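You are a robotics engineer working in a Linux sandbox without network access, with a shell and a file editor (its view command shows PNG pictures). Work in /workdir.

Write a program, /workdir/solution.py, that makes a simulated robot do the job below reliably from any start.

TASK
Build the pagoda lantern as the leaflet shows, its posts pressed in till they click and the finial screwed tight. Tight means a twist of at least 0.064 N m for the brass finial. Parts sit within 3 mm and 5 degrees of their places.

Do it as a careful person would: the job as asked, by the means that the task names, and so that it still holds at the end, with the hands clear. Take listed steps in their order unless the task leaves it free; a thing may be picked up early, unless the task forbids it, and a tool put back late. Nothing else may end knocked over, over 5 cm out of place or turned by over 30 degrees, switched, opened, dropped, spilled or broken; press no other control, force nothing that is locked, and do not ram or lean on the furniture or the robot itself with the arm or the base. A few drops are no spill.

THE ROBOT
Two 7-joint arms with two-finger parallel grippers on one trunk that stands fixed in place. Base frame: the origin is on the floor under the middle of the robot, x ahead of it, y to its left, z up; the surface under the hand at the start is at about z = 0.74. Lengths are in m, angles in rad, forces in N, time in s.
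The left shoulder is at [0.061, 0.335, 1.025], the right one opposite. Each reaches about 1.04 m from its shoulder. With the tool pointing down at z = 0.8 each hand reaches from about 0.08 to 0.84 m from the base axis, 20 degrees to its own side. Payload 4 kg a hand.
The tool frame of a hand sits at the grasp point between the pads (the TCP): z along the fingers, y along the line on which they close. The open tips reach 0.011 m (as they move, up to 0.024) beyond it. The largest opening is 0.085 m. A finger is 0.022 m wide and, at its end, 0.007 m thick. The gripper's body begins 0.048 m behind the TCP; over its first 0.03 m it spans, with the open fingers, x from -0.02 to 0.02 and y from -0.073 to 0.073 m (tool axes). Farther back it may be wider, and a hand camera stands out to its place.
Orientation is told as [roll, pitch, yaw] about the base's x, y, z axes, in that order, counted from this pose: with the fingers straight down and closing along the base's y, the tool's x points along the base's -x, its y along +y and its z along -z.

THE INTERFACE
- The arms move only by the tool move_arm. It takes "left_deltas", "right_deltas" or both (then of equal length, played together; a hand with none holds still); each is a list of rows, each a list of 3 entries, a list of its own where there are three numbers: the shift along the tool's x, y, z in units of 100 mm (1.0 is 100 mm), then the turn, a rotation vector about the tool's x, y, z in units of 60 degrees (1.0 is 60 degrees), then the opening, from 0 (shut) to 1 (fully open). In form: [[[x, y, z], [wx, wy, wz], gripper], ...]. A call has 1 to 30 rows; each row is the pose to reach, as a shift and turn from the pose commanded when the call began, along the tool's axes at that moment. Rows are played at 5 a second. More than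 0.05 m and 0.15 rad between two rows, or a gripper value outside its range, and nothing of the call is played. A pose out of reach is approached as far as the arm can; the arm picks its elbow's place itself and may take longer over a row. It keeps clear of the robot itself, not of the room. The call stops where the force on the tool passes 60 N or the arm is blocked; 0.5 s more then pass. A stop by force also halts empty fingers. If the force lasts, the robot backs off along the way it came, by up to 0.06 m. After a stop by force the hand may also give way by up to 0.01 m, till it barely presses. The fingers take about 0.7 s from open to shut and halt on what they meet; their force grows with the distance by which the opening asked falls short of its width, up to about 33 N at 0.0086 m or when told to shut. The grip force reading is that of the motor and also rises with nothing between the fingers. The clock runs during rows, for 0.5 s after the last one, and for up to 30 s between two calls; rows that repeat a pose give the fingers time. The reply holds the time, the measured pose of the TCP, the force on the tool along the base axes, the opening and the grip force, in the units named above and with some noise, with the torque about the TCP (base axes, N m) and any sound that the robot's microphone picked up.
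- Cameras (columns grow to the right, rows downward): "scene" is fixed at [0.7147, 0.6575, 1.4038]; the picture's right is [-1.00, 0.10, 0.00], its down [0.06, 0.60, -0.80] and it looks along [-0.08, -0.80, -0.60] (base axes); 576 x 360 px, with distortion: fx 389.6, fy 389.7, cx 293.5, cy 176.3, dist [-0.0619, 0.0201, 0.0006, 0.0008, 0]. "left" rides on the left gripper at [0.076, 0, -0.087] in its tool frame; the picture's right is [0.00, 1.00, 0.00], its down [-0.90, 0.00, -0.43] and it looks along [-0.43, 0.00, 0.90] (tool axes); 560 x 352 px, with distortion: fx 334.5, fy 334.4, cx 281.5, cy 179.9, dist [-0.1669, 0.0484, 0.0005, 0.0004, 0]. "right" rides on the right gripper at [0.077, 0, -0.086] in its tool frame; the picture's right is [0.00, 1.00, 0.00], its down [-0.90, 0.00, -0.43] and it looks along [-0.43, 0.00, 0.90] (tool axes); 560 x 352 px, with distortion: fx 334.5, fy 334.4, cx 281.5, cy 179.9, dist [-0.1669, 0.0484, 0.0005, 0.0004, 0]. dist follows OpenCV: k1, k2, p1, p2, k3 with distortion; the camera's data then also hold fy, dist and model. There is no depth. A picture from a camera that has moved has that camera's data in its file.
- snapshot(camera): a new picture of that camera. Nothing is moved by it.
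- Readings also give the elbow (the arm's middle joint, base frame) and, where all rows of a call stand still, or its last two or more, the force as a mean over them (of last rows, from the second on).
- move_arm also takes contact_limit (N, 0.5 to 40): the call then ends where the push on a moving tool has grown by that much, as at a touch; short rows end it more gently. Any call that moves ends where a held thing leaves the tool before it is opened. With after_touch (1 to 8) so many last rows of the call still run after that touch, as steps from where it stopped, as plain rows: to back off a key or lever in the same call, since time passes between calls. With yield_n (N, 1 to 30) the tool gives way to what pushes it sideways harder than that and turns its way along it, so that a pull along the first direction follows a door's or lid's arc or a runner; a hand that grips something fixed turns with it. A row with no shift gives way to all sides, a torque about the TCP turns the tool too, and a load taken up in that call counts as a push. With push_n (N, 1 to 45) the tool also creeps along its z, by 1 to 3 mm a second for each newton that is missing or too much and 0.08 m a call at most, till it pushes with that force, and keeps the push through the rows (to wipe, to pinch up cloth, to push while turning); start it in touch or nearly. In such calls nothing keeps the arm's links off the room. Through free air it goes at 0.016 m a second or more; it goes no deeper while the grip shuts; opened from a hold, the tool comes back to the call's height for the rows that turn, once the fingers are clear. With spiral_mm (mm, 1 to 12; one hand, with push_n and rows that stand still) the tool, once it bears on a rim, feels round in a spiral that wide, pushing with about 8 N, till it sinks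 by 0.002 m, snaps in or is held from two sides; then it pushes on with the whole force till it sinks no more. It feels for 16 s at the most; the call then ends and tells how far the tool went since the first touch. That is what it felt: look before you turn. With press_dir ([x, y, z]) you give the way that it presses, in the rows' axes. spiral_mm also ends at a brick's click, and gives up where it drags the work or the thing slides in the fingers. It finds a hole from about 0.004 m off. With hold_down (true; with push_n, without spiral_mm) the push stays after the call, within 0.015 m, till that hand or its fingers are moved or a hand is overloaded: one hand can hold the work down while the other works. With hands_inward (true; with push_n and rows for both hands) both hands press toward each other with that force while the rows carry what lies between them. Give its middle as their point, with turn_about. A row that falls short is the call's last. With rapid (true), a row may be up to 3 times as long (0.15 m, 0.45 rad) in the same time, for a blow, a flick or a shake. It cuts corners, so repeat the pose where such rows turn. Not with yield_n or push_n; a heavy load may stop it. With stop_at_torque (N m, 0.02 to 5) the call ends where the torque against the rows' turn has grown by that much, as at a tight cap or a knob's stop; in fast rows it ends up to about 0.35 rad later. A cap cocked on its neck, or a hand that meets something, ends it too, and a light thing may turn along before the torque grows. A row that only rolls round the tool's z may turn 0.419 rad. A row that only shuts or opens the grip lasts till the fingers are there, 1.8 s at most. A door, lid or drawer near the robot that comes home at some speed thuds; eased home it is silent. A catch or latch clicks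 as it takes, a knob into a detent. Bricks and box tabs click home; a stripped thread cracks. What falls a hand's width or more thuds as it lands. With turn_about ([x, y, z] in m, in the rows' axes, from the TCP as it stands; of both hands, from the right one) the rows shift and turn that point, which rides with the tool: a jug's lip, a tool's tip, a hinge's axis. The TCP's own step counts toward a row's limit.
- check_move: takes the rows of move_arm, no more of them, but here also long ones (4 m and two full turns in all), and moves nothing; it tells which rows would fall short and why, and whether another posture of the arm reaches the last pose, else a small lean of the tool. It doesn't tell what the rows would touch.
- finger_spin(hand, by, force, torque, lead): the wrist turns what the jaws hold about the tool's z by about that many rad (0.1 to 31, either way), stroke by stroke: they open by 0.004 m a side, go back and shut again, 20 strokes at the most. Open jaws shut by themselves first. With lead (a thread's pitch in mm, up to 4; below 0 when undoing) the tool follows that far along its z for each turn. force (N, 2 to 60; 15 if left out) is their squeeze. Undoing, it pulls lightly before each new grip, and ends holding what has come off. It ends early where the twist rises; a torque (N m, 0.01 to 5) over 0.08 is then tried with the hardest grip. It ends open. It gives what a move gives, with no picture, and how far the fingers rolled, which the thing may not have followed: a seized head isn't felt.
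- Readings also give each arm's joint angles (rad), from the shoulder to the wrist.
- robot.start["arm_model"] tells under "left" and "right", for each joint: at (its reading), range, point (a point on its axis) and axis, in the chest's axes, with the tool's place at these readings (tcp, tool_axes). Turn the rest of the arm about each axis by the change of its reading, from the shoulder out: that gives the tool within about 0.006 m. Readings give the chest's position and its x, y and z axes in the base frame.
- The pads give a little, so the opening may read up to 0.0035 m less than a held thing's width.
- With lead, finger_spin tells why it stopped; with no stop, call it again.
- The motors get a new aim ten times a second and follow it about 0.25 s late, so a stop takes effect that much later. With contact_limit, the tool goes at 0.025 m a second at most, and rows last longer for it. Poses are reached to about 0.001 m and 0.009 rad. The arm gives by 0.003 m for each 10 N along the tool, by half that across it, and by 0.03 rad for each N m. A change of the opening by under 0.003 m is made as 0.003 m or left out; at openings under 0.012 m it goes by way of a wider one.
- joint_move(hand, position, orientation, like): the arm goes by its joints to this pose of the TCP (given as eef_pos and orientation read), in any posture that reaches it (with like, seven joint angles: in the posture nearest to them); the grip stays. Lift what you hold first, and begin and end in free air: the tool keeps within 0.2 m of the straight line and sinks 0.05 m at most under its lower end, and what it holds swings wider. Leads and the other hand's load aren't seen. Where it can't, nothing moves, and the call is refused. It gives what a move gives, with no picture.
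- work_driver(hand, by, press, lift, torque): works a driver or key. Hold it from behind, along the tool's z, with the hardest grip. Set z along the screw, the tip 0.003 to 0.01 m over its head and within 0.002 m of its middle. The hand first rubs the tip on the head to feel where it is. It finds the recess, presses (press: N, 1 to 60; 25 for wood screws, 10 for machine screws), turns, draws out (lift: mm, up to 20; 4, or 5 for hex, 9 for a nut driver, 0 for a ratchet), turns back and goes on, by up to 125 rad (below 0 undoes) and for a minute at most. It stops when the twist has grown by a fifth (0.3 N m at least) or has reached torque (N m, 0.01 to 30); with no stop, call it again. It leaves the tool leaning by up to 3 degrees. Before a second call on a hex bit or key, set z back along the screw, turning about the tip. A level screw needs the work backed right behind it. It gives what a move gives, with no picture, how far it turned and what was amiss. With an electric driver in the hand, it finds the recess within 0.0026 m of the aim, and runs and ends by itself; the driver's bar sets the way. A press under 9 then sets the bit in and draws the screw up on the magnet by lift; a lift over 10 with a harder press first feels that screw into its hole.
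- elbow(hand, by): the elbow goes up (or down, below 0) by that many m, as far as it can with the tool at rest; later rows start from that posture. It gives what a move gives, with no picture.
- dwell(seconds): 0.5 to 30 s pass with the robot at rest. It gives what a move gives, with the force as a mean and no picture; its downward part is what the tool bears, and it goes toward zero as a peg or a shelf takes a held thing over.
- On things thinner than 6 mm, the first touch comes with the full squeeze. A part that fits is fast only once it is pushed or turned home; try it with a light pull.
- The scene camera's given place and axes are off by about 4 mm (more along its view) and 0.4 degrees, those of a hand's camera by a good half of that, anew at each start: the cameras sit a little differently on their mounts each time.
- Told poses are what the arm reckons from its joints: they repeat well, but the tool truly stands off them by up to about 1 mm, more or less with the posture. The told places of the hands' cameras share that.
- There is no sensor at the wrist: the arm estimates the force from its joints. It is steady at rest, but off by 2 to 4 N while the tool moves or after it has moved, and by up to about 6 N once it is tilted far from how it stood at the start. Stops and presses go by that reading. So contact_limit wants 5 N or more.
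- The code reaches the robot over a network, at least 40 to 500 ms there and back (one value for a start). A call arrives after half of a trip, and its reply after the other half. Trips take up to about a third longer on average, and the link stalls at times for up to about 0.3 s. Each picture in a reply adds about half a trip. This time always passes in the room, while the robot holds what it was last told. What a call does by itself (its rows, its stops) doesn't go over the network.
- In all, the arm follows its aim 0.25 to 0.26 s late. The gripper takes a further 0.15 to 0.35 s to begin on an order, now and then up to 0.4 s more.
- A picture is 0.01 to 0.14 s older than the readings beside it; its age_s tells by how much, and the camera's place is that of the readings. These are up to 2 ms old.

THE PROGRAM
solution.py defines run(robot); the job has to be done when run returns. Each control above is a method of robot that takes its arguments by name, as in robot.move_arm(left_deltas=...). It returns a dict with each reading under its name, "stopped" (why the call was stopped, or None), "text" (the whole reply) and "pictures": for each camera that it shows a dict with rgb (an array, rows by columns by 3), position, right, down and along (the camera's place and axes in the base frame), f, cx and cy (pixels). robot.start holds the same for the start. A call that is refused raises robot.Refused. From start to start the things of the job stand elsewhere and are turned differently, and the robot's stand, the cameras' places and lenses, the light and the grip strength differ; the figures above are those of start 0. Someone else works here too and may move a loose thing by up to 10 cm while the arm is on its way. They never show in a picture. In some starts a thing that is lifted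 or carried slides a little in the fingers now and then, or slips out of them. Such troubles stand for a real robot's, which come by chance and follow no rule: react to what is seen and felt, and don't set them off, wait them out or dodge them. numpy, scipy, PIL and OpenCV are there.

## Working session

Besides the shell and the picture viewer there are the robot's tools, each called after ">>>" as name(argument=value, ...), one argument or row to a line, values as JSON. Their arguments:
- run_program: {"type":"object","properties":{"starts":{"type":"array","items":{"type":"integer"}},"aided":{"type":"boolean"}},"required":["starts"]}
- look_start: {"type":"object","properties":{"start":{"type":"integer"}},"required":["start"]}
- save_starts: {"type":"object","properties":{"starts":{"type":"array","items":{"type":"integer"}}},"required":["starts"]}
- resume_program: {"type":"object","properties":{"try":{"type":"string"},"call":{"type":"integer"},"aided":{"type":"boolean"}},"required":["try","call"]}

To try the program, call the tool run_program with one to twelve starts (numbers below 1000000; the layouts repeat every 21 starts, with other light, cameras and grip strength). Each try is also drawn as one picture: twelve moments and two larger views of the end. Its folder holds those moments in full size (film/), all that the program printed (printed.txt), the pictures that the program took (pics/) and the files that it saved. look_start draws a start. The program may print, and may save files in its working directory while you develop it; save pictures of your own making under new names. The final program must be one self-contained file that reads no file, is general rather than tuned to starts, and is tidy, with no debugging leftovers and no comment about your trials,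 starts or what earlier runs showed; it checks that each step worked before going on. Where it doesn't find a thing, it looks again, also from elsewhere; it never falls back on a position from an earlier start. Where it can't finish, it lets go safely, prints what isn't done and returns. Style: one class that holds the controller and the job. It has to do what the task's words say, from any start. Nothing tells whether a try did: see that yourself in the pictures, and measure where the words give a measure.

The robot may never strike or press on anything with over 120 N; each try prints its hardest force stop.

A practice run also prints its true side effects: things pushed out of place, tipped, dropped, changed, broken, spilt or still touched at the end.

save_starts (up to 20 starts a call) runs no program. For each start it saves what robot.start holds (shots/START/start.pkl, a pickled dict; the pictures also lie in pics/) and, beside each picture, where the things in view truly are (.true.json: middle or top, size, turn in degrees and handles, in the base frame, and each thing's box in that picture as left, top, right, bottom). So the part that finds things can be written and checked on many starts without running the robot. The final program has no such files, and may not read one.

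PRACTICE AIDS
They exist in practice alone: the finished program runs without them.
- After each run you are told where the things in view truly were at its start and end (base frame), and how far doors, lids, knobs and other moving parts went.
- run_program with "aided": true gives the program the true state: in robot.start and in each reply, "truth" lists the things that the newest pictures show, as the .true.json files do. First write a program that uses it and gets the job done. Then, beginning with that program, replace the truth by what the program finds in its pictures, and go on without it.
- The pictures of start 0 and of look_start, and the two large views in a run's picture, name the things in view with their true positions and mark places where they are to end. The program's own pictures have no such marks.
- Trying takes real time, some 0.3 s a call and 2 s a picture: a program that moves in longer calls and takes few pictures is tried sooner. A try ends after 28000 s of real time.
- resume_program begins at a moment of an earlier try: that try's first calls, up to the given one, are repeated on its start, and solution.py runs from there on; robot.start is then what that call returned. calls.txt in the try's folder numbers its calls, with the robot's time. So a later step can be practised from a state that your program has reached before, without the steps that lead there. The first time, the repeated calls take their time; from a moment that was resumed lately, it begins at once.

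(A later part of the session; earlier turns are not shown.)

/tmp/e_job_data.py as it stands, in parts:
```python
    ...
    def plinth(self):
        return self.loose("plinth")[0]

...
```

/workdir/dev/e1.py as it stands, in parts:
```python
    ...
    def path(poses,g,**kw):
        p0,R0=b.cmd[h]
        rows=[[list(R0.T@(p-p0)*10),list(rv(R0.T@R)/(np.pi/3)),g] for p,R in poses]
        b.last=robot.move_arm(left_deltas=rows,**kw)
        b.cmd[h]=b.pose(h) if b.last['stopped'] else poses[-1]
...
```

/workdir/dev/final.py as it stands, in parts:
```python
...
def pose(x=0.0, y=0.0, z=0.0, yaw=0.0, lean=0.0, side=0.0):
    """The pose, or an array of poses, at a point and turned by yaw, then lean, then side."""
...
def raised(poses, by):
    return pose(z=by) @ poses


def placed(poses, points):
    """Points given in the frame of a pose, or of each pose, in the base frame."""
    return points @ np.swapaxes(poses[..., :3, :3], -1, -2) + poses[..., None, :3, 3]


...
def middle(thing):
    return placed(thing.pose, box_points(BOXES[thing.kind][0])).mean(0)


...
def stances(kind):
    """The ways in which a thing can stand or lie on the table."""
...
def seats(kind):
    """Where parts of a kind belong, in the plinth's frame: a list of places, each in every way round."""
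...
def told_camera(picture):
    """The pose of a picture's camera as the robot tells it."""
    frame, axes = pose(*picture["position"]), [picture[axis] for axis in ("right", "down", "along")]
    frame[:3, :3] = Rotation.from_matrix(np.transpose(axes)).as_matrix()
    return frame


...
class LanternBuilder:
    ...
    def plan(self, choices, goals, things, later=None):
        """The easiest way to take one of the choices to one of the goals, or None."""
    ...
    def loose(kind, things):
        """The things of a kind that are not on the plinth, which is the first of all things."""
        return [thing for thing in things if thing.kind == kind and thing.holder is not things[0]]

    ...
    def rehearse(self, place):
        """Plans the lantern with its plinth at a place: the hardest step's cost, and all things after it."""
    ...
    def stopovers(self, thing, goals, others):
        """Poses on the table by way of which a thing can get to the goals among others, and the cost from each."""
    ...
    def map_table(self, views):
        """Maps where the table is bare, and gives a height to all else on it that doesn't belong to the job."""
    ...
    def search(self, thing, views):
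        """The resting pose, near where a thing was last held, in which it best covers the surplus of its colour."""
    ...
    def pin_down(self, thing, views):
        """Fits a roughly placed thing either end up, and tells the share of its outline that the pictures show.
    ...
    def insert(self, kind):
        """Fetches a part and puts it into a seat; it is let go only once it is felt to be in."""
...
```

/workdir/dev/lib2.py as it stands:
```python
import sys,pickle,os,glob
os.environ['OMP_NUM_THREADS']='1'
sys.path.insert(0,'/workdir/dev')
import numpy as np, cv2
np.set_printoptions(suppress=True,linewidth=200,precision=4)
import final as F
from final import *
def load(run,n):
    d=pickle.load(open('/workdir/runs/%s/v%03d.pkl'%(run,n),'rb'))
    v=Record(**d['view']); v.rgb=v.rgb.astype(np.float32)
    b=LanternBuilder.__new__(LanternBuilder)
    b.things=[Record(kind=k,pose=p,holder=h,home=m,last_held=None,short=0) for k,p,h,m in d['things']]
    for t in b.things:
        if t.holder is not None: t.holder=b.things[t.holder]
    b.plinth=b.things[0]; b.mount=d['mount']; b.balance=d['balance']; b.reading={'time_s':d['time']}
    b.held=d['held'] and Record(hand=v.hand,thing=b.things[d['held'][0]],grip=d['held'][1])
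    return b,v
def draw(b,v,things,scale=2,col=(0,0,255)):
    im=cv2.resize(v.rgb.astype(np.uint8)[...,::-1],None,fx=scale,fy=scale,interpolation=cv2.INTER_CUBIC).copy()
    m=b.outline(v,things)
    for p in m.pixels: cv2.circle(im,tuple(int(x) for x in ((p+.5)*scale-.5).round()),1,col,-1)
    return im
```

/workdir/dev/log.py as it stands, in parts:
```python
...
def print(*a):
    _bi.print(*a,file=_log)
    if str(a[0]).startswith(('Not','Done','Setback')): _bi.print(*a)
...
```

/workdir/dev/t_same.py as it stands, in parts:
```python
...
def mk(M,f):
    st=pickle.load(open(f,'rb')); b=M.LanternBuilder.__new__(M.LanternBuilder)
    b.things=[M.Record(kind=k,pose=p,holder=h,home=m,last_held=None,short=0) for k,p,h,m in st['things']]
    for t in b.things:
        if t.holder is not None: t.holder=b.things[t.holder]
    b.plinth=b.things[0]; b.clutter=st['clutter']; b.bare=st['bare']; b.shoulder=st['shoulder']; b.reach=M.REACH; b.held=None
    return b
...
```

View /workdir/view/a.png

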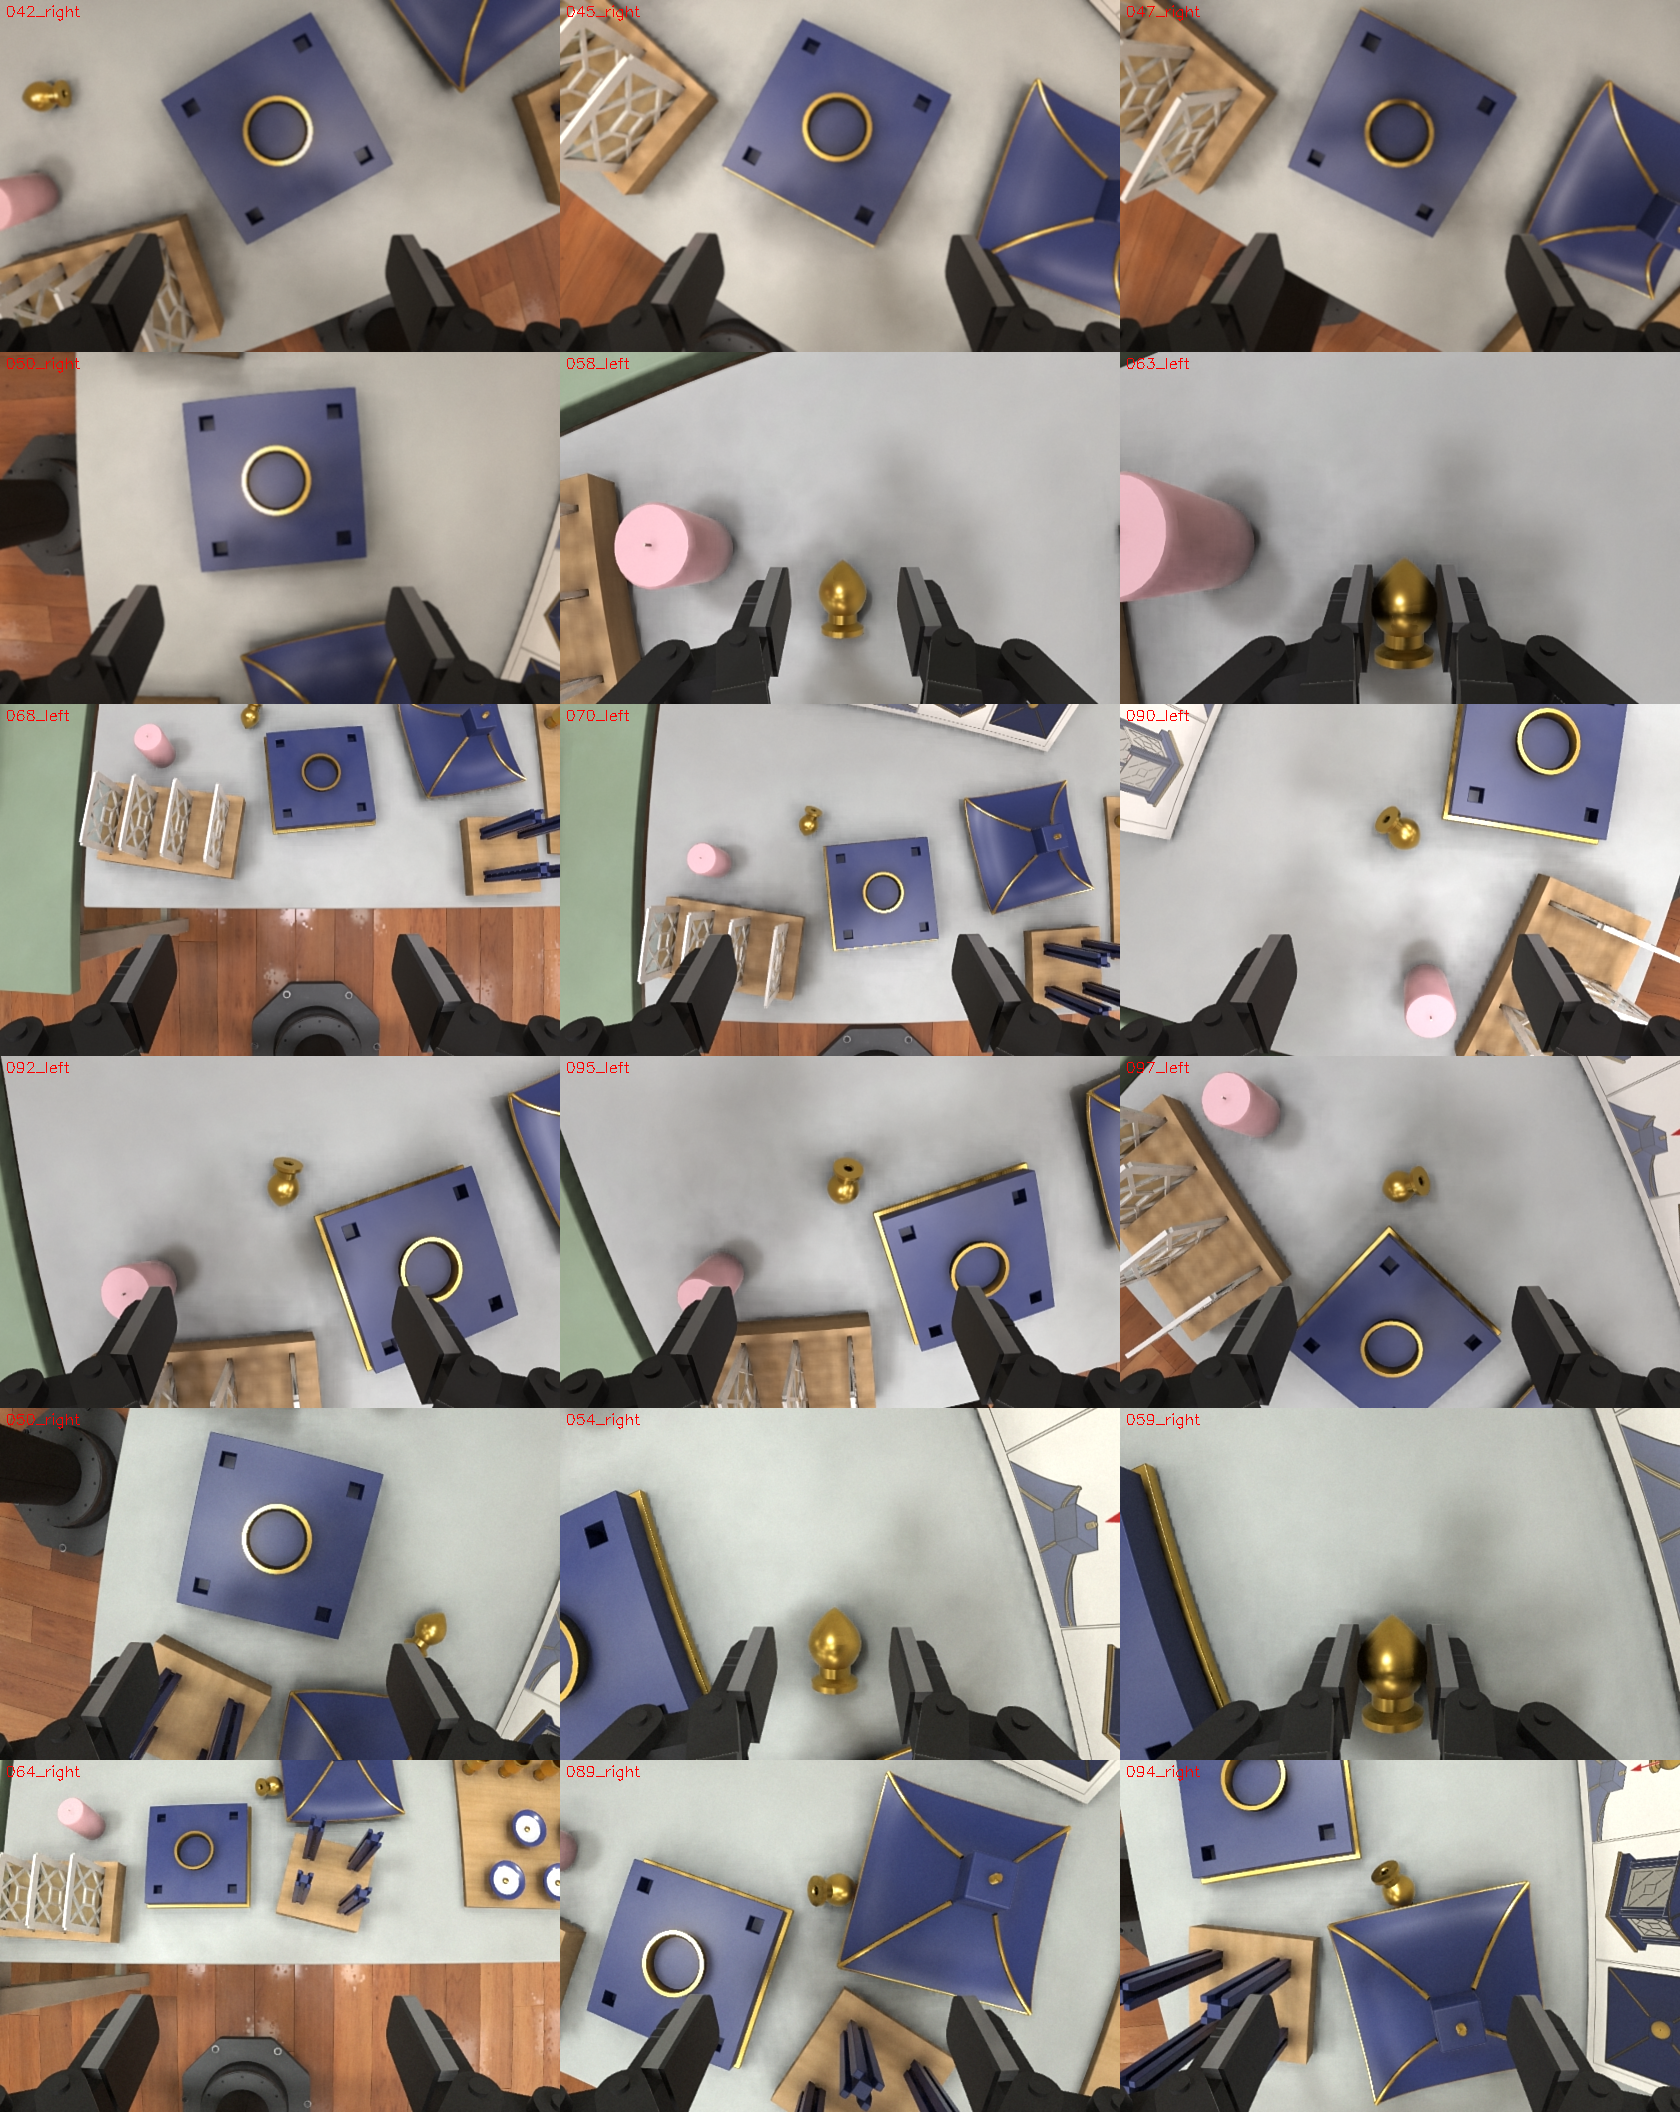

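```bash
cd /workdir; P=runs/051_start181/pics; ls $P | grep png | tr '\n' ' ' | cut -c 500-1200; echo; sed -n 160,200p runs/051_start181/calls.txt | tr '\n' ';'; cat $P/201_right.json; ls runs/051_start181/film; cat dev/t_job.py; cat dev/truthworld.py | head -60
```

```text
png 195_right.png 199_right.png 201_right.png 211_right.png 213_right.png 215_right.png 218_right.png 222_left.png 224_left.png 226_left.png 228_left.png 231_left.png 233_left.png 235_left.png 237_left.png 240_right.png 242_right.png 245_right.png 247_right.png 249_right.png 251_right.png 253_right.png 255_right.png 259_left.png 261_left.png 263_left.png 268_left.png 271_left.png 273_left.png 275_left.png 277_left.png 280_right.png 282_right.png 284_right.png 290_right.png 292_right.png 294_right.png 296_right.png 298_right.png 302_left.png 304_left.png 306_left.png 308_left.png 310_left.png 312_left.png 314_left.png 317_left.png 320_right.png 322_right.png 324_right.png 326_right.png 

160 353.8 s move_arm;161 358.5 s move_arm;162 360.5 s move_arm;163 362.1 s move_arm;164 362.3 s snapshot;165 363.7 s move_arm;166 366.7 s move_arm;167 368.3 s move_arm;168 368.5 s snapshot;169 372.9 s move_arm;170 373.1 s snapshot;171 376.6 s move_arm;172 378.1 s move_arm;173 379.4 s move_arm;174 381.4 s move_arm;175 382.5 s move_arm;176 384.1 s move_arm;177 387.8 s move_arm;178 390.1 s move_arm;179 390.2 s snapshot;180 392.9 s move_arm;181 393.1 s snapshot;182 396.4 s move_arm;183 396.6 s snapshot;184 399.3 s move_arm;185 399.4 s snapshot;186 402.0 s move_arm;187 406.2 s move_arm;188 408.1 s move_arm;189 408.2 s snapshot;190 410.9 s move_arm;191 411.2 s snapshot;192 414.5 s move_arm;193 414.6 s snapshot;194 417.4 s move_arm;195 417.5 s snapshot;196 425.9 s move_arm;197 426.1 s snapshot;198 428.8 s move_arm;199 429.0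 s snapshot;200 432.3 s move_arm;{"position": [0.6453, -0.0529, 1.0842], "right": [0.9993, -0.0368, 0.002], "down": [-0.0362, -0.9698, 0.2414], "along": [-0.007, -0.2413, -0.9704], "f": 334.5, "cx": 281.5, "cy": 179.9, "fy": 334.4, "dist": [-0.1669, 0.0484, 0.0005, 0.0004, 0], "model": "radial", "age_s": 0.029}00_0s.png
01_30s.png
02_54s.png
03_82s.png
04_143s.png
05_185s.png
06_219s.png
07_272s.png
08_339s.png
09_426s.png
10_503s.png
11_617s.png
# dry run of the whole job against an ideal robot, to test the planning
import sys,time,types; sys.path.insert(0,'/workdir/dev')
from truthworld import *
M=types.ModuleType('M'); exec(''.join(open(f'/workdir/src/{n}.py').read() for n in('a_head','b_arm','c_plan','d_truth','e_job')),M.__dict__)
from scipy.spatial.transform import Rotation as Rot
V=len(sys.argv)>1
class Dry(M.LanternBuilder):
    rows=0
    def call(s,control,**k):
        if control=='move_arm':
            key=[x for x in k if x.endswith('deltas')][0]; R=k[key]; s.rows+=len(R)+3
            p=np.array([[0,0,0]]+[r[0] for r in R])/10; w=Rot.from_rotvec(np.array([[0,0,0]]+[r[1] for r in R])*np.pi/3)
            assert np.linalg.norm(np.diff(p,axis=0),axis=1).max()<0.05 and (w[:-1].inv()*w[1:]).magnitude().max()<0.15,(w[:-1].inv()*w[1:]).magnitude().max()
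            h=key[:-7]; T=np.eye(4); T[:3,:3]=w[-1].as_matrix(); T[:3,3]=p[-1]; s.now[h]=s.aim[h]@T
                T[:3,:3]=w[i].as_matrix(); T[:3,3]=p[i]
                if not np.isfinite(s.strain(h,s.aim[h]@T)): print('   !! unreachable',h,M.tool_numbers(s.aim[h]@T).round(2)); break
        s.reading={'text':'','left_joint angles':[0.5]*7,'right_joint angles':[0.5]*7}
        return False
    def measured(s,h): return s.now[h]
    def feel(s,h,t,*a): s.play(h,s.line(h,s.aim[h],t)); return False
    def lower(s,g,e=0): s.move(s.held.hand,g@s.held.grip); return 0
    def jaws(s,h,o): s.opening[h]=o; return 0.027
    def holding(s): return True
    def look(s,h): pass
    def locate(s,*a): return True
    def inspect(s,*a): pass
    def check_above(s,*a): pass
    def tighten(s,h): return True
    def take(s,p):
        s.log.append('%s%s:%.1f'%(p.thing.kind[:3],p.hand[0].upper(),p.cost)); r=super().take(p)
        if V: print(p.thing.kind,p.hand,M.tool_numbers(s.aim[p.hand]).round(2),end=' -> ')
        return r
    def let_go(s):
        if V: print(M.tool_numbers(s.aim[s.held.hand]).round(2))
        super().let_go()
    def twisted(s,h): return False
    def begin(s):
        for h in M.HANDS: s.aim[h]=s.now[h]=s.rest_pose(h)
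        import cv2
        m=np.zeros(M.MAP_SIZE,np.uint8); c=np.argwhere(s.heights(s.things)>0.74)[:,::-1]
        cv2.fillConvexPoly(m,cv2.convexHull(c.astype(np.int32)),1); s.bare=m>0; s.bare[140:290,300:545]=1
for i in map(int,sys.argv[1:]) if V else range(20):
    Dry.now={h:np.eye(4) for h in M.HANDS}; b=Dry(Fake(i)); b.log=[]; b.things=world(M,i); t=time.time(); p0=b.plinth.pose.copy()
    b.build()
    print(i,' '.join(b.log),'| moved %.0fmm %.2f'%(M.distance(p0,b.plinth.pose)*1e3,M.wrap(M.yaw_of(b.plinth.pose)-M.yaw_of(p0))),'rows',b.rows,'%.0fs'%(time.time()-t))
import json,glob,pickle,numpy as np
NAMES={'lantern plinth':'plinth','grooved post':'post','post block':'post block','fretwork pane':'pane','pane block':'pane block','pink votive':'votive','pagoda roof':'roof','brass finial':'finial'}
def items(s):
    T={}
    for f in glob.glob(f'/workdir/shots/{s}/pics/*.true.json'):
        d=json.load(open(f)); d=d if isinstance(d,list) else d.get('things',d)
        for t in d: T[(t['name'],tuple(t['centre']))]=t
    return list(T.values())
def topose(M,t):
    k=NAMES[t['name']]; x,y,z=t['centre']; a=np.radians(t['yaw'])
    if k=='finial' and t['tilt']>45:
        P=M.pose(x,y,z,a+np.pi,-np.radians(t['tilt'])); return P@M.pose(z=-0.02)
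    if k=='pane block': a+=np.pi/2
    return M.pose(x,y,{'post':0.75,'pane':0.746}.get(k,0.74),a)
def world(M,s):
    W=[M.Record(kind=NAMES[t['name']],pose=topose(M,t),seat=None) for t in items(s) if t['name'] in NAMES]
    get=lambda k:[w for w in W if w.kind==k]
    if not get('pane block'):
        p=get('plinth')[0].pose; W.append(M.Record(kind='pane block',pose=M.pose(0.6,p[1,3]+0.21,0.74),seat=None))
    for k,b,locs in(('pane','pane block',[(0,y,0.006) for y in(-.075,-.025,.025,.075)]),('post','post block',[(a,b,0.01) for a in(-.03,.03) for b in(-.03,.03)])):
        if len(get(k))<4:
            W=[w for w in W if w.kind!=k]+[M.Record(kind=k,pose=get(b)[0].pose@M.pose(*l),seat=None) for l in locs]
    return W
class Fake:
    def __init__(s,i): s.start=pickle.load(open(f'/workdir/shots/{i}/start.pkl','rb'))
```

```bash
cd /workdir; cat dev/mk.sh; dev/mk.sh dev/log.py; tail -3 solution.py
```

```text
#!/bin/bash
cd /workdir; cat src/{a_head,a2_shapes,b_arm,c_plan,d1_fit,d2_find,d3_fallen,e_job}.py > dev/final.py
cat dev/final.py "$@" > solution.py; python3 -m py_compile solution.py && wc -l solution.py
1559 solution.py
    except Exception:
        import traceback; print(traceback.format_exc()); _bi.print('CRASH',traceback.format_exc()[-300:])
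_wrap('regrip_pane',lambda s,r,*a:'op %s'%s.reading[s.held.hand+'_opening'])
```

>>> run_program(
  starts=[174,175,181,185],
  aided=true,
)

```text
start 174: the program ran to its end; ended at 864 s after 378 calls; force stops 0; side effects: none; picture: runs/052_start174/film.png
truly, at the start (base frame, m): lantern plinth middle [0.632, 0.126, 0.756], turned -93.0 degrees; fretwork pane middle [0.589, 0.402, 0.793], turned 1.0 degrees; fretwork pane middle [0.59, 0.352, 0.793], turned 1.0 degrees; fretwork pane middle [0.591, 0.302, 0.793], turned 1.0 degrees; fretwork pane middle [0.592, 0.252, 0.793], turned 1.0 degrees; pink votive middle [0.779, 0.292, 0.77], turned -7.0 degrees; pagoda roof middle [0.775, -0.102, 0.784], turned -86.0 degrees; grooved post middle [0.573, -0.097, 0.808], turned -103.0 degrees; grooved post middle [0.559, -0.156, 0.808], turned -103.0 degrees; grooved post middle [0.618, -0.169, 0.808], turned -103.0 degrees; grooved post middle [0.632, -0.111, 0.808], turned -103.0 degrees; brass finial middle [0.515, 0.197, 0.754], turned 123.0 degrees; pane block middle [0.591, 0.327, 0.753], turned -89.0 degrees; post block middle [0.596, -0.133, 0.751], turned -103.0 degrees; drip pan middle [0.61, -0.288, 0.765], turned -90.0 degrees; drip pan middle [0.61, -0.375, 0.765], turned -90.0 degrees
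truly, at the end (base frame, m): lantern plinth middle [0.633, 0.126, 0.756], turned -93.0 degrees; fretwork pane middle [0.63, 0.077, 0.811], turned -3.0 degrees; pink votive middle [0.633, 0.127, 0.794], turned -16.0 degrees; pagoda roof middle [0.633, 0.126, 0.904], turned -92.0 degrees; grooved post middle [0.58, 0.079, 0.811], turned -94.0 degrees; grooved post middle [0.68, 0.074, 0.811], turned -94.0 degrees; brass finial middle [0.633, 0.126, 0.959], turned 90.0 degrees; drip pan middle [0.61, -0.462, 0.765], turned -90.0 degrees; drip pan middle [0.61, -0.375, 0.765], turned -90.0 degrees; pane block middle [0.591, 0.327, 0.753], turned -89.0 degrees; drip pan middle [0.688, -0.419, 0.765], turned -90.0 degrees; drip pan middle [0.61, -0.288, 0.765], turned -90.0 degrees; drip pan middle [0.688, -0.331, 0.765], turned -90.0 degrees; peg board middle [0.7, -0.375, 0.753], turned -90.0 degrees; plain brass cup middle [0.785, -0.375, 0.771], turned -90.0 degrees; plain brass cup middle [0.785, -0.315, 0.771], turned -90.0 degrees
Done: the lantern is built.

start 175: the program ran to its end; ended at 1003 s after 441 calls; force stops 0; side effects: none; picture: runs/052_start175/film.png
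truly, at the start (base frame, m): lantern plinth middle [0.676, 0.069, 0.756], turned -84.0 degrees; fretwork pane middle [0.614, 0.348, 0.793], turned -8.0 degrees; fretwork pane middle [0.607, 0.298, 0.793], turned -8.0 degrees; fretwork pane middle [0.599, 0.249, 0.793], turned -8.0 degrees; fretwork pane middle [0.592, 0.199, 0.793], turned -8.0 degrees; pink votive middle [0.718, 0.296, 0.77], turned 146.0 degrees; pagoda roof middle [0.743, -0.141, 0.784], turned -78.0 degrees; grooved post middle [0.538, -0.167, 0.808], turned -88.0 degrees; grooved post middle [0.541, -0.227, 0.808], turned -88.0 degrees; grooved post middle [0.601, -0.224, 0.808], turned -88.0 degrees; grooved post middle [0.598, -0.165, 0.808], turned -88.0 degrees; brass finial middle [0.79, 0.242, 0.754], turned -110.0 degrees; post block middle [0.569, -0.196, 0.751], turned -88.0 degrees; drip pan middle [0.61, -0.338, 0.765], turned -90.0 degrees; drip pan middle [0.61, -0.425, 0.765], turned -90.0 degrees; pane block middle [0.603, 0.273, 0.753], turned -98.0 degrees
truly, at the end (base frame, m): lantern plinth middle [0.677, 0.07, 0.756], turned -90.0 degrees; fretwork pane middle [0.676, 0.12, 0.811], turned 0.0 degrees; pagoda roof middle [0.677, 0.07, 0.904], turned -90.0 degrees; grooved post middle [0.727, 0.12, 0.811], turned 0.0 degrees; grooved post middle [0.627, 0.12, 0.811], turned -90.0 degrees; brass finial middle [0.677, 0.07, 0.959], turned -137.0 degrees; drip pan middle [0.61, -0.425, 0.765], turned -90.0 degrees; drip pan middle [0.61, -0.512, 0.765], turned -90.0 degrees; drip pan middle [0.61, -0.338, 0.765], turned -90.0 degrees; drip pan middle [0.688, -0.469, 0.765], turned -90.0 degrees; drip pan middle [0.688, -0.381, 0.765], turned -90.0 degrees; pane block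 middle [0.603, 0.273, 0.753], turned -98.0 degrees; peg board middle [0.7, -0.425, 0.753], turned -90.0 degrees; plain brass cup middle [0.785, -0.425, 0.771], turned -90.0 degrees; plain brass cup middle [0.785, -0.485, 0.771], turned -90.0 degrees; post block middle [0.569, -0.196, 0.751], turned -88.0 degrees
Setback: the finial slipped out of the fingers
Setback: the finial slipped out of the fingers
Done: the lantern is built.

start 181: the program ran to its end; ended at 962 s after 417 calls; force stops 0; side effects: none; picture: runs/052_start181/film.png
truly, at the start (base frame, m): lantern plinth middle [0.595, -0.105, 0.756], turned -92.0 degrees; fretwork pane middle [0.6, 0.17, 0.793], turned -4.0 degrees; fretwork pane middle [0.597, 0.12, 0.793], turned -4.0 degrees; fretwork pane middle [0.593, 0.07, 0.793], turned -4.0 degrees; fretwork pane middle [0.59, 0.02, 0.793], turned -4.0 degrees; pink votive middle [0.813, 0.135, 0.77], turned -135.0 degrees; pagoda roof middle [0.773, -0.263, 0.784], turned -90.0 degrees; grooved post middle [0.564, -0.321, 0.808], turned -85.0 degrees; grooved post middle [0.569, -0.381, 0.808], turned -85.0 degrees; grooved post middle [0.629, -0.375, 0.808], turned -85.0 degrees; grooved post middle [0.624, -0.316, 0.808], turned -85.0 degrees; brass finial middle [0.713, -0.042, 0.754], turned -106.0 degrees; pane block middle [0.595, 0.095, 0.753], turned -94.0 degrees; post block middle [0.597, -0.348, 0.751], turned -85.0 degrees; drip pan middle [0.61, -0.488, 0.765], turned -90.0 degrees; drip pan middle [0.61, -0.575, 0.765], turned -90.0 degrees
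truly, at the end (base frame, m): lantern plinth middle [0.595, -0.105, 0.756], turned -94.0 degrees; fretwork pane middle [0.592, -0.155, 0.811], turned -4.0 degrees; fretwork pane middle [0.599, -0.055, 0.811], turned -4.0 degrees; pink votive middle [0.596, -0.105, 0.794], turned -169.0 degrees; pagoda roof middle [0.595, -0.105, 0.904], turned -94.0 degrees; grooved post middle [0.649, -0.059, 0.811], turned -95.0 degrees; grooved post middle [0.641, -0.159, 0.811], turned -95.0 degrees; grooved post middle [0.549, -0.052, 0.811], turned -95.0 degrees; grooved post middle [0.541, -0.151, 0.811], turned -95.0 degrees; brass finial middle [0.595, -0.105, 0.959], turned 86.0 degrees; drip pan middle [0.61, -0.488, 0.765], turned -90.0 degrees; drip pan middle [0.61, -0.575, 0.765], turned -90.0 degrees; post block middle [0.596, -0.348, 0.751], turned -85.0 degrees; drip pan middle [0.688, -0.531, 0.765], turned -90.0 degrees; drip pan middle [0.61, -0.662, 0.765], turned -90.0 degrees; drip pan middle [0.688, -0.619, 0.765], turned -90.0 degrees
Setback: the finial is no longer where it was
Done: the lantern is built.

start 185: the program ran to its end; ended at 966 s after 416 calls; force stops 0; side effects: none; picture: runs/052_start185/film.png
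truly, at the start (base frame, m): lantern plinth middle [0.644, -0.01, 0.756], turned -90.0 degrees; fretwork pane middle [0.588, 0.27, 0.793], turned -3.0 degrees; fretwork pane middle [0.585, 0.22, 0.793], turned -3.0 degrees; fretwork pane middle [0.582, 0.17, 0.793], turned -3.0 degrees; fretwork pane middle [0.579, 0.12, 0.793], turned -3.0 degrees; pink votive middle [0.695, 0.154, 0.77], turned -117.0 degrees; pagoda roof middle [0.772, -0.205, 0.784], turned -85.0 degrees; grooved post middle [0.582, -0.147, 0.808], turned -104.0 degrees; grooved post middle [0.567, -0.205, 0.808], turned -104.0 degrees; grooved post middle [0.626, -0.22, 0.808], turned -104.0 degrees; grooved post middle [0.64, -0.161, 0.808], turned -104.0 degrees; brass finial middle [0.791, -0.057, 0.754], turned -110.0 degrees; pane block middle [0.584, 0.195, 0.753], turned -93.0 degrees; post block middle [0.604, -0.183, 0.751], turned -104.0 degrees; drip pan middle [0.61, -0.438, 0.765], turned -90.0 degrees; drip pan middle [0.61, -0.525, 0.765], turned -90.0 degrees
truly, at the end (base frame, m): lantern plinth middle [0.644, -0.016, 0.756], turned -90.0 degrees; fretwork pane middle [0.644, 0.033, 0.811], turned 0.0 degrees; fretwork pane middle [0.595, -0.017, 0.811], turned -90.0 degrees; fretwork pane middle [0.645, -0.067, 0.811], turned 0.0 degrees; fretwork pane middle [0.694, -0.016, 0.811], turned 90.0 degrees; pink votive middle [0.645, -0.016, 0.794], turned -112.0 degrees; pagoda roof middle [0.644, -0.016, 0.904], turned -89.0 degrees; grooved post middle [0.594, 0.033, 0.811], turned -89.0 degrees; grooved post middle [0.694, 0.034, 0.811], turned -88.0 degrees; grooved post middle [0.595, -0.067, 0.811], turned -89.0 degrees; grooved post middle [0.695, -0.066, 0.811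], turned -90.0 degrees; brass finial middle [0.644, -0.016, 0.959], turned -32.0 degrees; drip pan middle [0.61, -0.438, 0.765], turned -90.0 degrees; drip pan middle [0.61, -0.525, 0.765], turned -90.0 degrees; drip pan middle [0.688, -0.481, 0.765], turned -90.0 degrees; drip pan middle [0.61, -0.612, 0.765], turned -90.0 degrees
Setback: the finial slipped out of the fingers
Done: the lantern is built.
```

```bash
cd /workdir; for s in 175 185; do echo == $s; grep -v "fit v" runs/052_start$s/log.txt | head -32 | cut -c 1-200; ls runs/052_start$s/state*; done
```

```text
== 175
  83.0 calibrate left [-0.9 -0.  -5.8] [-1.2  1.2  1.1] right [ 2.  -0.7 -2.4] [ 1.1  4.3 -4.8]
  83.0 map_table cpu 29
  83.0 bring_plinth_into_reach [0.677 0.069 0.74 ] 0.10 cpu 30
 130.5 take finial left True cost 17.0 [0.79, 0.239, 0.769, 1.224, 0.53, -0.0] op 0.0268 cpu 33
 142.0 descend short 0.7 off [ 0.7 -0.1]
 142.0 lower finial short 0.7 [0.557, -0.04, 0.768, -1.953, 0.53, 0.0]
 145.3 put_aside finial -> True [ 0.562 -0.024  0.751] up 0.10
 158.1 take post left True cost 0.4 [0.538, -0.163, 0.862, -1.529, 0.3, -0.0] op 0.0161 cpu 37
 166.6 descend short 0.2 off [ 0.3 -0.5]
 166.6 lower post short 0.2 [0.726, 0.023, 0.865, 0.1, 0.293, 0.001]
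 176.7 call move_arm ['heard: snap']
 177.9 press post height -1.2 True
 189.7 take post left True cost 0.4 [0.54, -0.223, 0.862, -1.524, 0.3, -0.0] op 0.0161 cpu 38
 199.5 descend short 0.4 off [-0.3 -0.3]
 199.5 lower post short 0.4 [0.716, 0.122, 0.866, 0.11, 0.302, 0.0]
 211.0 push 15 F [-0.9, -1.0, 14.4]
 212.8 call move_arm ['heard: snap']
 212.8 push 25 F [-5.5, 1.2, 25.3]
 214.5 press post height -0.8 True
 232.9 take post right True cost 0.2 [0.595, -0.165, 0.862, 0.04, 0.2, -0.0] op 0.0161 cpu 39
 240.4 descend short 12.1 off [-0.5 -0.4]
 242.1 push 12 F [-0.7, -0.6, 12.3]
 245.0 call move_arm ['the right tool went since the first touch: [-0.0008, -0.0003, -0.0094]', 'stopped in row 3 (right hand): it sank and bears again, or is held from two sides; the commanded pose i
 245.0 push 12 F [0.9, 0.4, 2.6]
 245.0 lower post short 2.3 [0.618, 0.113, 0.868, 0.105, 0.223, 0.01]
 256.2 push 15 F [-0.9, 1.3, 15.2]
 258.1 call move_arm ['heard: snap']
 258.1 push 25 F [-6.4, -5.8, 24.9]
 259.7 press post height -0.0 True
 271.9 take post right True cost 0.1 [0.598, -0.224, 0.862, 0.041, 0.2, -0.0] op 0.0161 cpu 40
 280.3 descend short 9.5 off [ 0.4 -0.3]
 282.0 push 12 F [-3.3, -2.1, 12.2]
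runs/052_start175/state016.pk
runs/052_start175/state071.pk
runs/052_start175/state085.pk
== 185
  85.1 calibrate left [-0.6  1.6  0.2] [-3.3  2.8 -1.2] right [ 3.  -1.2  1.6] [-0.1  3.4 -0.6]
  85.1 map_table cpu 32
  85.1 bring_plinth_into_reach [ 0.644 -0.01   0.74 ] 0.00 cpu 34
 125.6 take finial right True cost 15.2 [0.791, -0.058, 0.769, 1.227, 0.43, -0.0] op 0.0267 cpu 37
 133.3 descend short -0.0 off [ 0.1 -0.6]
 133.3 lower finial short -0.0 [0.573, -0.314, 0.769, 1.184, 0.433, -0.002]
 136.4 put_aside finial -> True [ 0.566 -0.33   0.751] up 0.10
 157.8 take post left True cost 0.2 [0.578, -0.146, 0.862, -0.24, 0.2, -0.0] op 0.0160 cpu 40
 168.0 descend short 9.5 off [-0.2  0.5]
 169.7 push 12 F [-4.0, 1.9, 12.7]
 172.5 call move_arm ['the left tool went since the first touch: [-0.0013, -0.0003, -0.0098]', 'stopped in row 3 (left hand): it sank and bears again, or is held from two sides; the commanded pose is 
 172.5 push 12 F [-1.2, 1.2, 1.9]
 172.5 lower post short -0.2 [0.591, 0.039, 0.865, 0.022, 0.225, -0.005]
 184.5 push 15 F [-2.2, 1.0, 14.5]
 186.3 call move_arm ['heard: snap']
 186.3 push 25 F [-6.9, 4.6, 25.9]
 188.0 press post height 0.3 True
 199.6 take post left True cost 0.3 [0.563, -0.204, 0.862, -0.24, 0.3, -0.0] op 0.0160 cpu 41
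 210.6 descend short 6.6 off [-0.2  0.1]
 212.3 call move_arm ['heard: snap']
 212.3 push 12 F [-2.0, 1.9, 11.1]
 229.2 call move_arm ['the left tool went since the first touch: [-0.0001, -0.0059, -0.0019]']
 229.2 push 12 F [5.7, 4.6, 8.9]
 229.2 lower post short 3.5 [0.689, 0.033, 0.868, 0.04, 0.311, 0.0]
 250.0 take post right True cost 0.2 [0.623, -0.219, 0.862, -0.244, 0.2, -0.0] op 0.0160 cpu 43
 260.5 descend short 9.8 off [ 0.4 -0.3]
 262.1 push 12 F [-2.5, -2.6, 12.7]
 265.0 call move_arm ['the right tool went since the first touch: [-0.0006, -0.0009, -0.0097]', 'stopped in row 3 (right hand): it sank and bears again, or is held from two sides; the commanded pose i
 265.0 push 12 F [0.2, -0.4, 1.2]
 265.0 lower post short -0.1 [0.592, -0.067, 0.865, 0.02, 0.227, 0.012]
 276.7 push 15 F [0.4, -0.1, 14.8]
 278.6 call move_arm ['heard: snap']
runs/052_start185/state016.pk
runs/052_start185/state069.pk
```

```bash
cd /workdir; cat dev/t_wall.py; cat dev/drops.py | head -40; cat dev/lint.py
```

```text
"""finial / votive lying against a block or the plinth: which planner finds a way?"""
import sys,os,glob,pickle,collections
os.environ['OMP_NUM_THREADS']='1'; sys.path.insert(0,'/workdir/dev')
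import numpy as np, final as N, final_038 as O
from t_same import mk
from multiprocessing import Pool
def stage(b,kind):
    """things as they stand when this kind is fetched"""
    for k in ('post','votive','pane','roof'):
        if k==kind: break
        for t,s in zip([t for t in b.things if t.kind==k],N.seats(k)):
            t.pose=b.plinth.pose@s[0]; t.holder=b.plinth; t.home=True
def against(b,kind,rng):
    part=[t for t in b.things if t.kind==kind][0]
    pts=np.vstack([p.points for p in N.SHAPES[kind]])
    others=[t for t in b.things if t is not part and not (t.kind=='roof' and t.holder)]
    H=b.heights(others)
    for _ in range(500):
        wall=rng.choice([t for t in b.things if t.kind in('plinth','post block','pane block')])
        side=rng.integers(4); L,W=N.BOXES[wall.kind][0][:2]; d,w=((L,W),(W,L))[side%2]
        turn=rng.normal()*0.2 if rng.random()<0.7 else rng.uniform(-1.6,1.6)
        P=N.pose(0,rng.uniform(-w,w),0,np.pi/2+turn+np.pi*rng.integers(2))@N.stances(kind)[1]
        P=N.pose(d-N.placed(P,pts)[:,0].min()+0.0003+max(rng.uniform(-0.012,0.02),0))@P
        P=N.pose(*wall.pose[:2,3],0,N.yaw_of(wall.pose)+side*np.pi/2)@P
        inner=N.placed(P,0.8*(pts-pts.mean(0))+pts.mean(0))
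        if N.look_up(H,inner).max()<N.TABLE+0.001 and N.look_up(b.bare,inner).all(): return P,wall.kind
def way(M,f,kind,P):
    b=mk(M,f); stage(b,kind); part=[t for t in b.things if t.kind==kind][0]; part.pose=P
    goals=b.plinth.pose@np.concatenate(b.free_seats(kind,b.things)); others=[t for t in b.things if t is not part]
    so,c=b.stopovers(part,goals,others); return b.plan([part],so,b.things,c)
def one(a):
    f,kind,seed=a; b=mk(N,f); stage(b,kind); P,wall=against(b,kind,np.random.default_rng(seed))
    p=way(N,f,kind,P)
    return kind,wall,'none' if p is None else 'ends' if p.rule.by_ends else 'plain',f,seed
if __name__=='__main__':
    fs=sorted(glob.glob('/workdir/runs/035_*/state016.pk')+glob.glob('/workdir/runs/027_*/state016.pk'))
    jobs=[(f,k,i*10+j) for i,f in enumerate(fs) for k in ('finial','votive') for j in range(5)]
    with Pool(4) as p: R=p.map(one,jobs)
    pickle.dump(R,open('/tmp/wall.pk','wb'))
    for k,v in sorted(collections.Counter(r[:3] for r in R).items()): print(k,v)
import sys; sys.path.insert(0,'/workdir/dev')
from lib2 import *
import ast,re
def cases(kind,pat='021_*'):
    for d in sorted(glob.glob('/workdir/runs/'+pat)):
        for l in open(d+'/log.txt'):
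            m=re.match(r'DROPPED (\w+) (\d+) (\d+) (\d+) (\[.*?\]) (.*)',l)
            if m and m[1]==kind: yield os.path.basename(d),int(m[2]),int(m[3]),int(m[4]),np.array(ast.literal_eval(m[5])),ast.literal_eval(m[6])
if __name__=='__main__':
  for kind in ('pane','post'):
    ims=[]
    for run,i,a,z,spot,tr in cases(kind):
        b,v=load(run,a+1)
        im=v.rgb.astype(np.uint8)[...,::-1][:300,60:500].copy()
        cv2.putText(im,run[4:],(5,20),0,0.6,(0,0,255),2); ims.append(im)
    while len(ims)%3: ims.append(ims[0]*0)
    cv2.imwrite('/workdir/view/drop_%s.png'%kind,np.vstack([np.hstack(ims[k:k+3]) for k in range(0,len(ims),3)]))
import ast,re,collections
s=open('/workdir/dev/final.py').read(); t=ast.parse(s)
words=collections.Counter(re.findall(r'[A-Za-z_]\w*',s))
for n in ast.walk(t):
    names=[]
    if isinstance(n,(ast.FunctionDef,ast.ClassDef)): names=[n.name]
    elif isinstance(n,(ast.Import,ast.ImportFrom)): names=[a.asname or a.name for a in n.names]
    elif isinstance(n,ast.Name) and isinstance(n.ctx,ast.Store): names=[n.id]
    for x in names:
        if words[x]<2: print('unused',x,n.lineno)
for f in ast.walk(t):
    if isinstance(f,ast.FunctionDef):
        st={n.id for n in ast.walk(f) if isinstance(n,ast.Name) and isinstance(n.ctx,ast.Store)}|{a.arg for a in f.args.args}
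        ld={n.id for n in ast.walk(f) if isinstance(n,ast.Name) and isinstance(n.ctx,ast.Load)}
        if st-ld-{'_'}: print('unused local',f.name,st-ld-{'_'})
L=s.split('\n')
for i,l in enumerate(L):
    if len(l)>120: print('long',i+1,len(l),l.strip()[:70])
    if re.match(r'(def|class) ',l) and (L[i-1] or L[i-2]): print('blank',i+1,l)
    if l.startswith('    ') and not L[i-1] and not L[i-2]: print('two blanks',i+1,l)
print('no docstring:',[f.name for f in ast.walk(t) if isinstance(f,ast.FunctionDef) and not ast.get_docstring(f)])
```

```bash
cd /workdir; cat dev/t_same.py | head -30; cat > /tmp/t1.py <<'EOF'
import sys,os; os.environ['OMP_NUM_THREADS']='1'; sys.path.insert(0,'/workdir/dev')
import numpy as np, final as N
from t_same import mk
np.set_printoptions(suppress=True,precision=3,linewidth=200)
for f,xy in (('175',(0.771,0.166)),('185',(0.742,-0.111))):
  for yaw in np.arange(12)*np.pi/6:
    b=mk(N,'/workdir/runs/052_start%s/state016.pk'%f)
    fin=b.loose('finial',b.things)[0]
    fin.pose=N.pose(*xy,0,yaw)@N.stances('finial')[1]
    later=[t for t in b.rehearse(b.plinth.pose)[1] if t.kind!='finial']
    so,cost=b.stopovers(fin,b.plinth.pose@N.seats('finial')[0],later)
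    w=b.plan([fin],so,later,cost); n=b.plan([fin],so,b.things,cost)
    print(f,'axis',fin.pose[:3,2],len(so),'waiting',w and round(w.cost,1),'now',n and (round(n.cost,1),n.hand,so[n.goal][:3,3],so[n.goal][2,2].round(1)))
EOF
python3 /tmp/t1.py
```

```text
"""old and new planners must give the same plans on stored states"""
import sys,os,glob,pickle,time
os.environ['OMP_NUM_THREADS']='1'; sys.path.insert(0,'/workdir/dev')
import numpy as np, final as N, final_038 as O
from multiprocessing import Pool
def mk(M,f):
    st=pickle.load(open(f,'rb')); b=M.LanternBuilder.__new__(M.LanternBuilder)
    b.things=[M.Record(kind=k,pose=p,holder=h,home=m,last_held=None,short=0) for k,p,h,m in st['things']]
    for t in b.things:
        if t.holder is not None: t.holder=b.things[t.holder]
    b.plinth=b.things[0]; b.clutter=st['clutter']; b.bare=st['bare']; b.shoulder=st['shoulder']; b.reach=M.REACH; b.held=None
    return b
def summary(M,f):
    b=mk(M,f); out=[]; t0=time.process_time()
    h,things=b.rehearse(b.plinth.pose); out.append(h)
    for kind in ('post','votive','pane','roof','finial'):
        parts=b.loose(kind,b.things)
        if not parts: continue
        p=b.next_plan(parts,b.things); out+= [p.cost,*p.grip.ravel()] if p else [np.inf]
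    fin=b.loose('finial',b.things)
    if fin:
        later=[t for t in things if t.kind!='finial']
        so,c=b.stopovers(fin[0],b.plinth.pose@M.seats('finial')[0],later)
        for th in (later,b.things):
            p=b.plan([fin[0]],so,th,c); out+=[p.cost,*p.grip.ravel()] if p else [np.inf]
    return np.array(out),time.process_time()-t0
def one(f):
    (a,ta),(b,tb)=summary(O,f),summary(N,f)
    same=a.shape==b.shape and np.allclose(a,b,atol=1e-6)
    return f.split('/')[-2:],same,round(ta,1),round(tb,1),'' if same else ([round(x,1) for x in a if x>1.01],[round(x,1) for x in b if x>1.01])
175 axis [-0.995  0.     0.101] 342 waiting None now (np.float64(12.4), 'left', array([ 0.563, -0.019,  0.751]), np.float64(0.1))
175 axis [-0.862 -0.497  0.101] 342 waiting None now (np.float64(9.7), 'left', array([0.75 , 0.362, 0.74 ]), np.float64(1.0))
175 axis [-0.497 -0.862  0.101] 342 waiting None now (np.float64(9.9), 'left', array([0.75 , 0.362, 0.74 ]), np.float64(1.0))
175 axis [-0.    -0.995  0.101] 342 waiting None now (np.float64(16.2), 'left', array([ 0.577, -0.071,  0.751]), np.float64(0.1))
175 axis [ 0.497 -0.862  0.101] 342 waiting None now (np.float64(21.5), 'left', array([ 0.577, -0.071,  0.751]), np.float64(0.1))
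175 axis [ 0.862 -0.497  0.101] 342 waiting None now (np.float64(14.2), 'left', array([ 0.577, -0.071,  0.751]), np.float64(0.1))
175 axis [ 0.995 -0.     0.101] 342 waiting None now (np.float64(12.2), 'left', array([ 0.577, -0.071,  0.751]), np.float64(0.1))
175 axis [0.862 0.497 0.101] 342 waiting None now (np.float64(12.4), 'left', array([ 0.577, -0.071,  0.751]), np.float64(0.1))
175 axis [0.497 0.862 0.101] 342 waiting None now (np.float64(13.8), 'left', array([ 0.577, -0.071,  0.751]), np.float64(0.1))
175 axis [0.    0.995 0.101] 342 waiting None now (np.float64(15.5), 'left', array([0.72 , 0.364, 0.74 ]), np.float64(1.0))
175 axis [-0.497  0.862  0.101] 342 waiting None now (np.float64(16.0), 'left', array([0.72 , 0.364, 0.74 ]), np.float64(1.0))
175 axis [-0.862  0.497  0.101] 342 waiting None now (np.float64(14.4), 'left', array([ 0.563, -0.019,  0.751]), np.float64(0.1))
185 axis [-0.995  0.     0.101] 363 waiting 120.6 now None
185 axis [-0.862 -0.497  0.101] 363 waiting None now None
185 axis [-0.497 -0.862  0.101] 363 waiting None now None
185 axis [-0.    -0.995  0.101] 363 waiting 24.3 now None
185 axis [ 0.497 -0.862  0.101] 363 waiting None now None
185 axis [ 0.862 -0.497  0.101] 363 waiting None now None
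185 axis [ 0.995 -0.     0.101] 363 waiting 120.0 now (np.float64(116.4), 'right', array([ 0.682, -0.34 ,  0.751]), np.float64(0.1))
185 axis [0.862 0.497 0.101] 363 waiting None now (np.float64(117.1), 'right', array([ 0.556, -0.356,  0.751]), np.float64(0.1))
185 axis [0.497 0.862 0.101] 363 waiting None now None
185 axis [0.    0.995 0.101] 363 waiting None now None
185 axis [-0.497  0.862  0.101] 363 waiting None now None
185 axis [-0.862  0.497  0.101] 363 waiting None now None
```

```bash
cd /workdir; cat > dev/replay.py <<'EOF'
"""views rebuilt from the pictures of a clean run, with the calibration of a logging run of the same start"""
import sys,json; sys.path.insert(0,'/workdir/dev')
from lib2 import *
from t_same import mk
def builder(logrun,state='state016.pk'):
    b=mk(F,'/workdir/runs/%s/%s'%(logrun,state)); b0,_=load(logrun,17); b.mount=b0.mount; b.balance=b0.balance; b.rig={}
    for n in (1,8):
        _,v=load(logrun,n); b.rig[v.hand]=np.linalg.inv(v.told)@v.tool
    return b
def view(b,run,n,opening=0.085):
    f=glob.glob('/workdir/runs/%s/pics/%03d_*.json'%(run,n))[0]; p=json.load(open(f)); hand=f.split('_')[-1][:-5]
    lens=np.array([[p['f'],0,p['cx']],[0,p['fy'],p['cy']],[0,0,1]]); told=told_camera(p)
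    return Record(hand=hand,rgb=cv2.imread(f[:-4]+'png')[...,::-1].astype(np.float32),told=told,lens=lens,distortion=np.array(p['dist'],float),opening=opening,tool=told@b.rig[hand],n=n,truth=[])
EOF
cat > /tmp/t2.py <<'EOF'
import sys; sys.path.insert(0,'/workdir/dev')
from replay import *
for s,over,close,lh in (('175',(68,70,73,75,79,81,83,86),(90,92,95,97),(0.75,0.15)),('185',(64,66,69,71,75,77,79,82),(87,89,92,94),(0.75,-0.1))):
    b=builder('052_start'+s); run='051_start'+s
    fin=b.loose('finial',b.things)[0]; fin.last_held=np.array(lh)
    V=[view(b,run,n) for n in over]; C=[view(b,run,n) for n in close]
    fin.pose=b.search(fin,V); print(b.pin_down(fin,V),b.pin_down(fin,V+C),middle(fin),fin.pose[:3,2],'bulb z',placed(fin.pose,np.array([[0,0,0.022]])))
    b.map_table(V)
    later=[t for t in b.rehearse(b.plinth.pose)[1] if t.kind!='finial']
    for dz in (0,0.0005,0.001):
        p0=fin.pose; fin.pose=raised(p0,dz)
        so,cost=b.stopovers(fin,b.plinth.pose@seats('finial')[0],later)
        w=b.plan([fin],so,later,cost); n=b.plan([fin],so,b.things,cost)
        print(dz,len(so),'waiting',w and round(w.cost,1),'now',n and (round(n.cost,1),n.hand)); fin.pose=p0
EOF
python3 /tmp/t2.py
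```

```text
0.9017341040462428 0.9313186813186813 [0.7713 0.1661 0.7529] [-0.734   0.3619 -0.5747] bulb z [[0.7698 0.1668 0.7517]]
0 341 waiting None now (np.float64(15.5), 'left')
0.0005 341 waiting None now (np.float64(15.5), 'left')
0.001 341 waiting None now (np.float64(15.5), 'left')
0.6830601092896175 0.9083557951482479 [ 0.7425 -0.1107  0.7534] [ 0.3932 -0.7237 -0.5671] bulb z [[ 0.7432 -0.1121  0.7523]]
0 367 waiting None now None
0.0005 367 waiting None now None
0.001 367 waiting None now None
```

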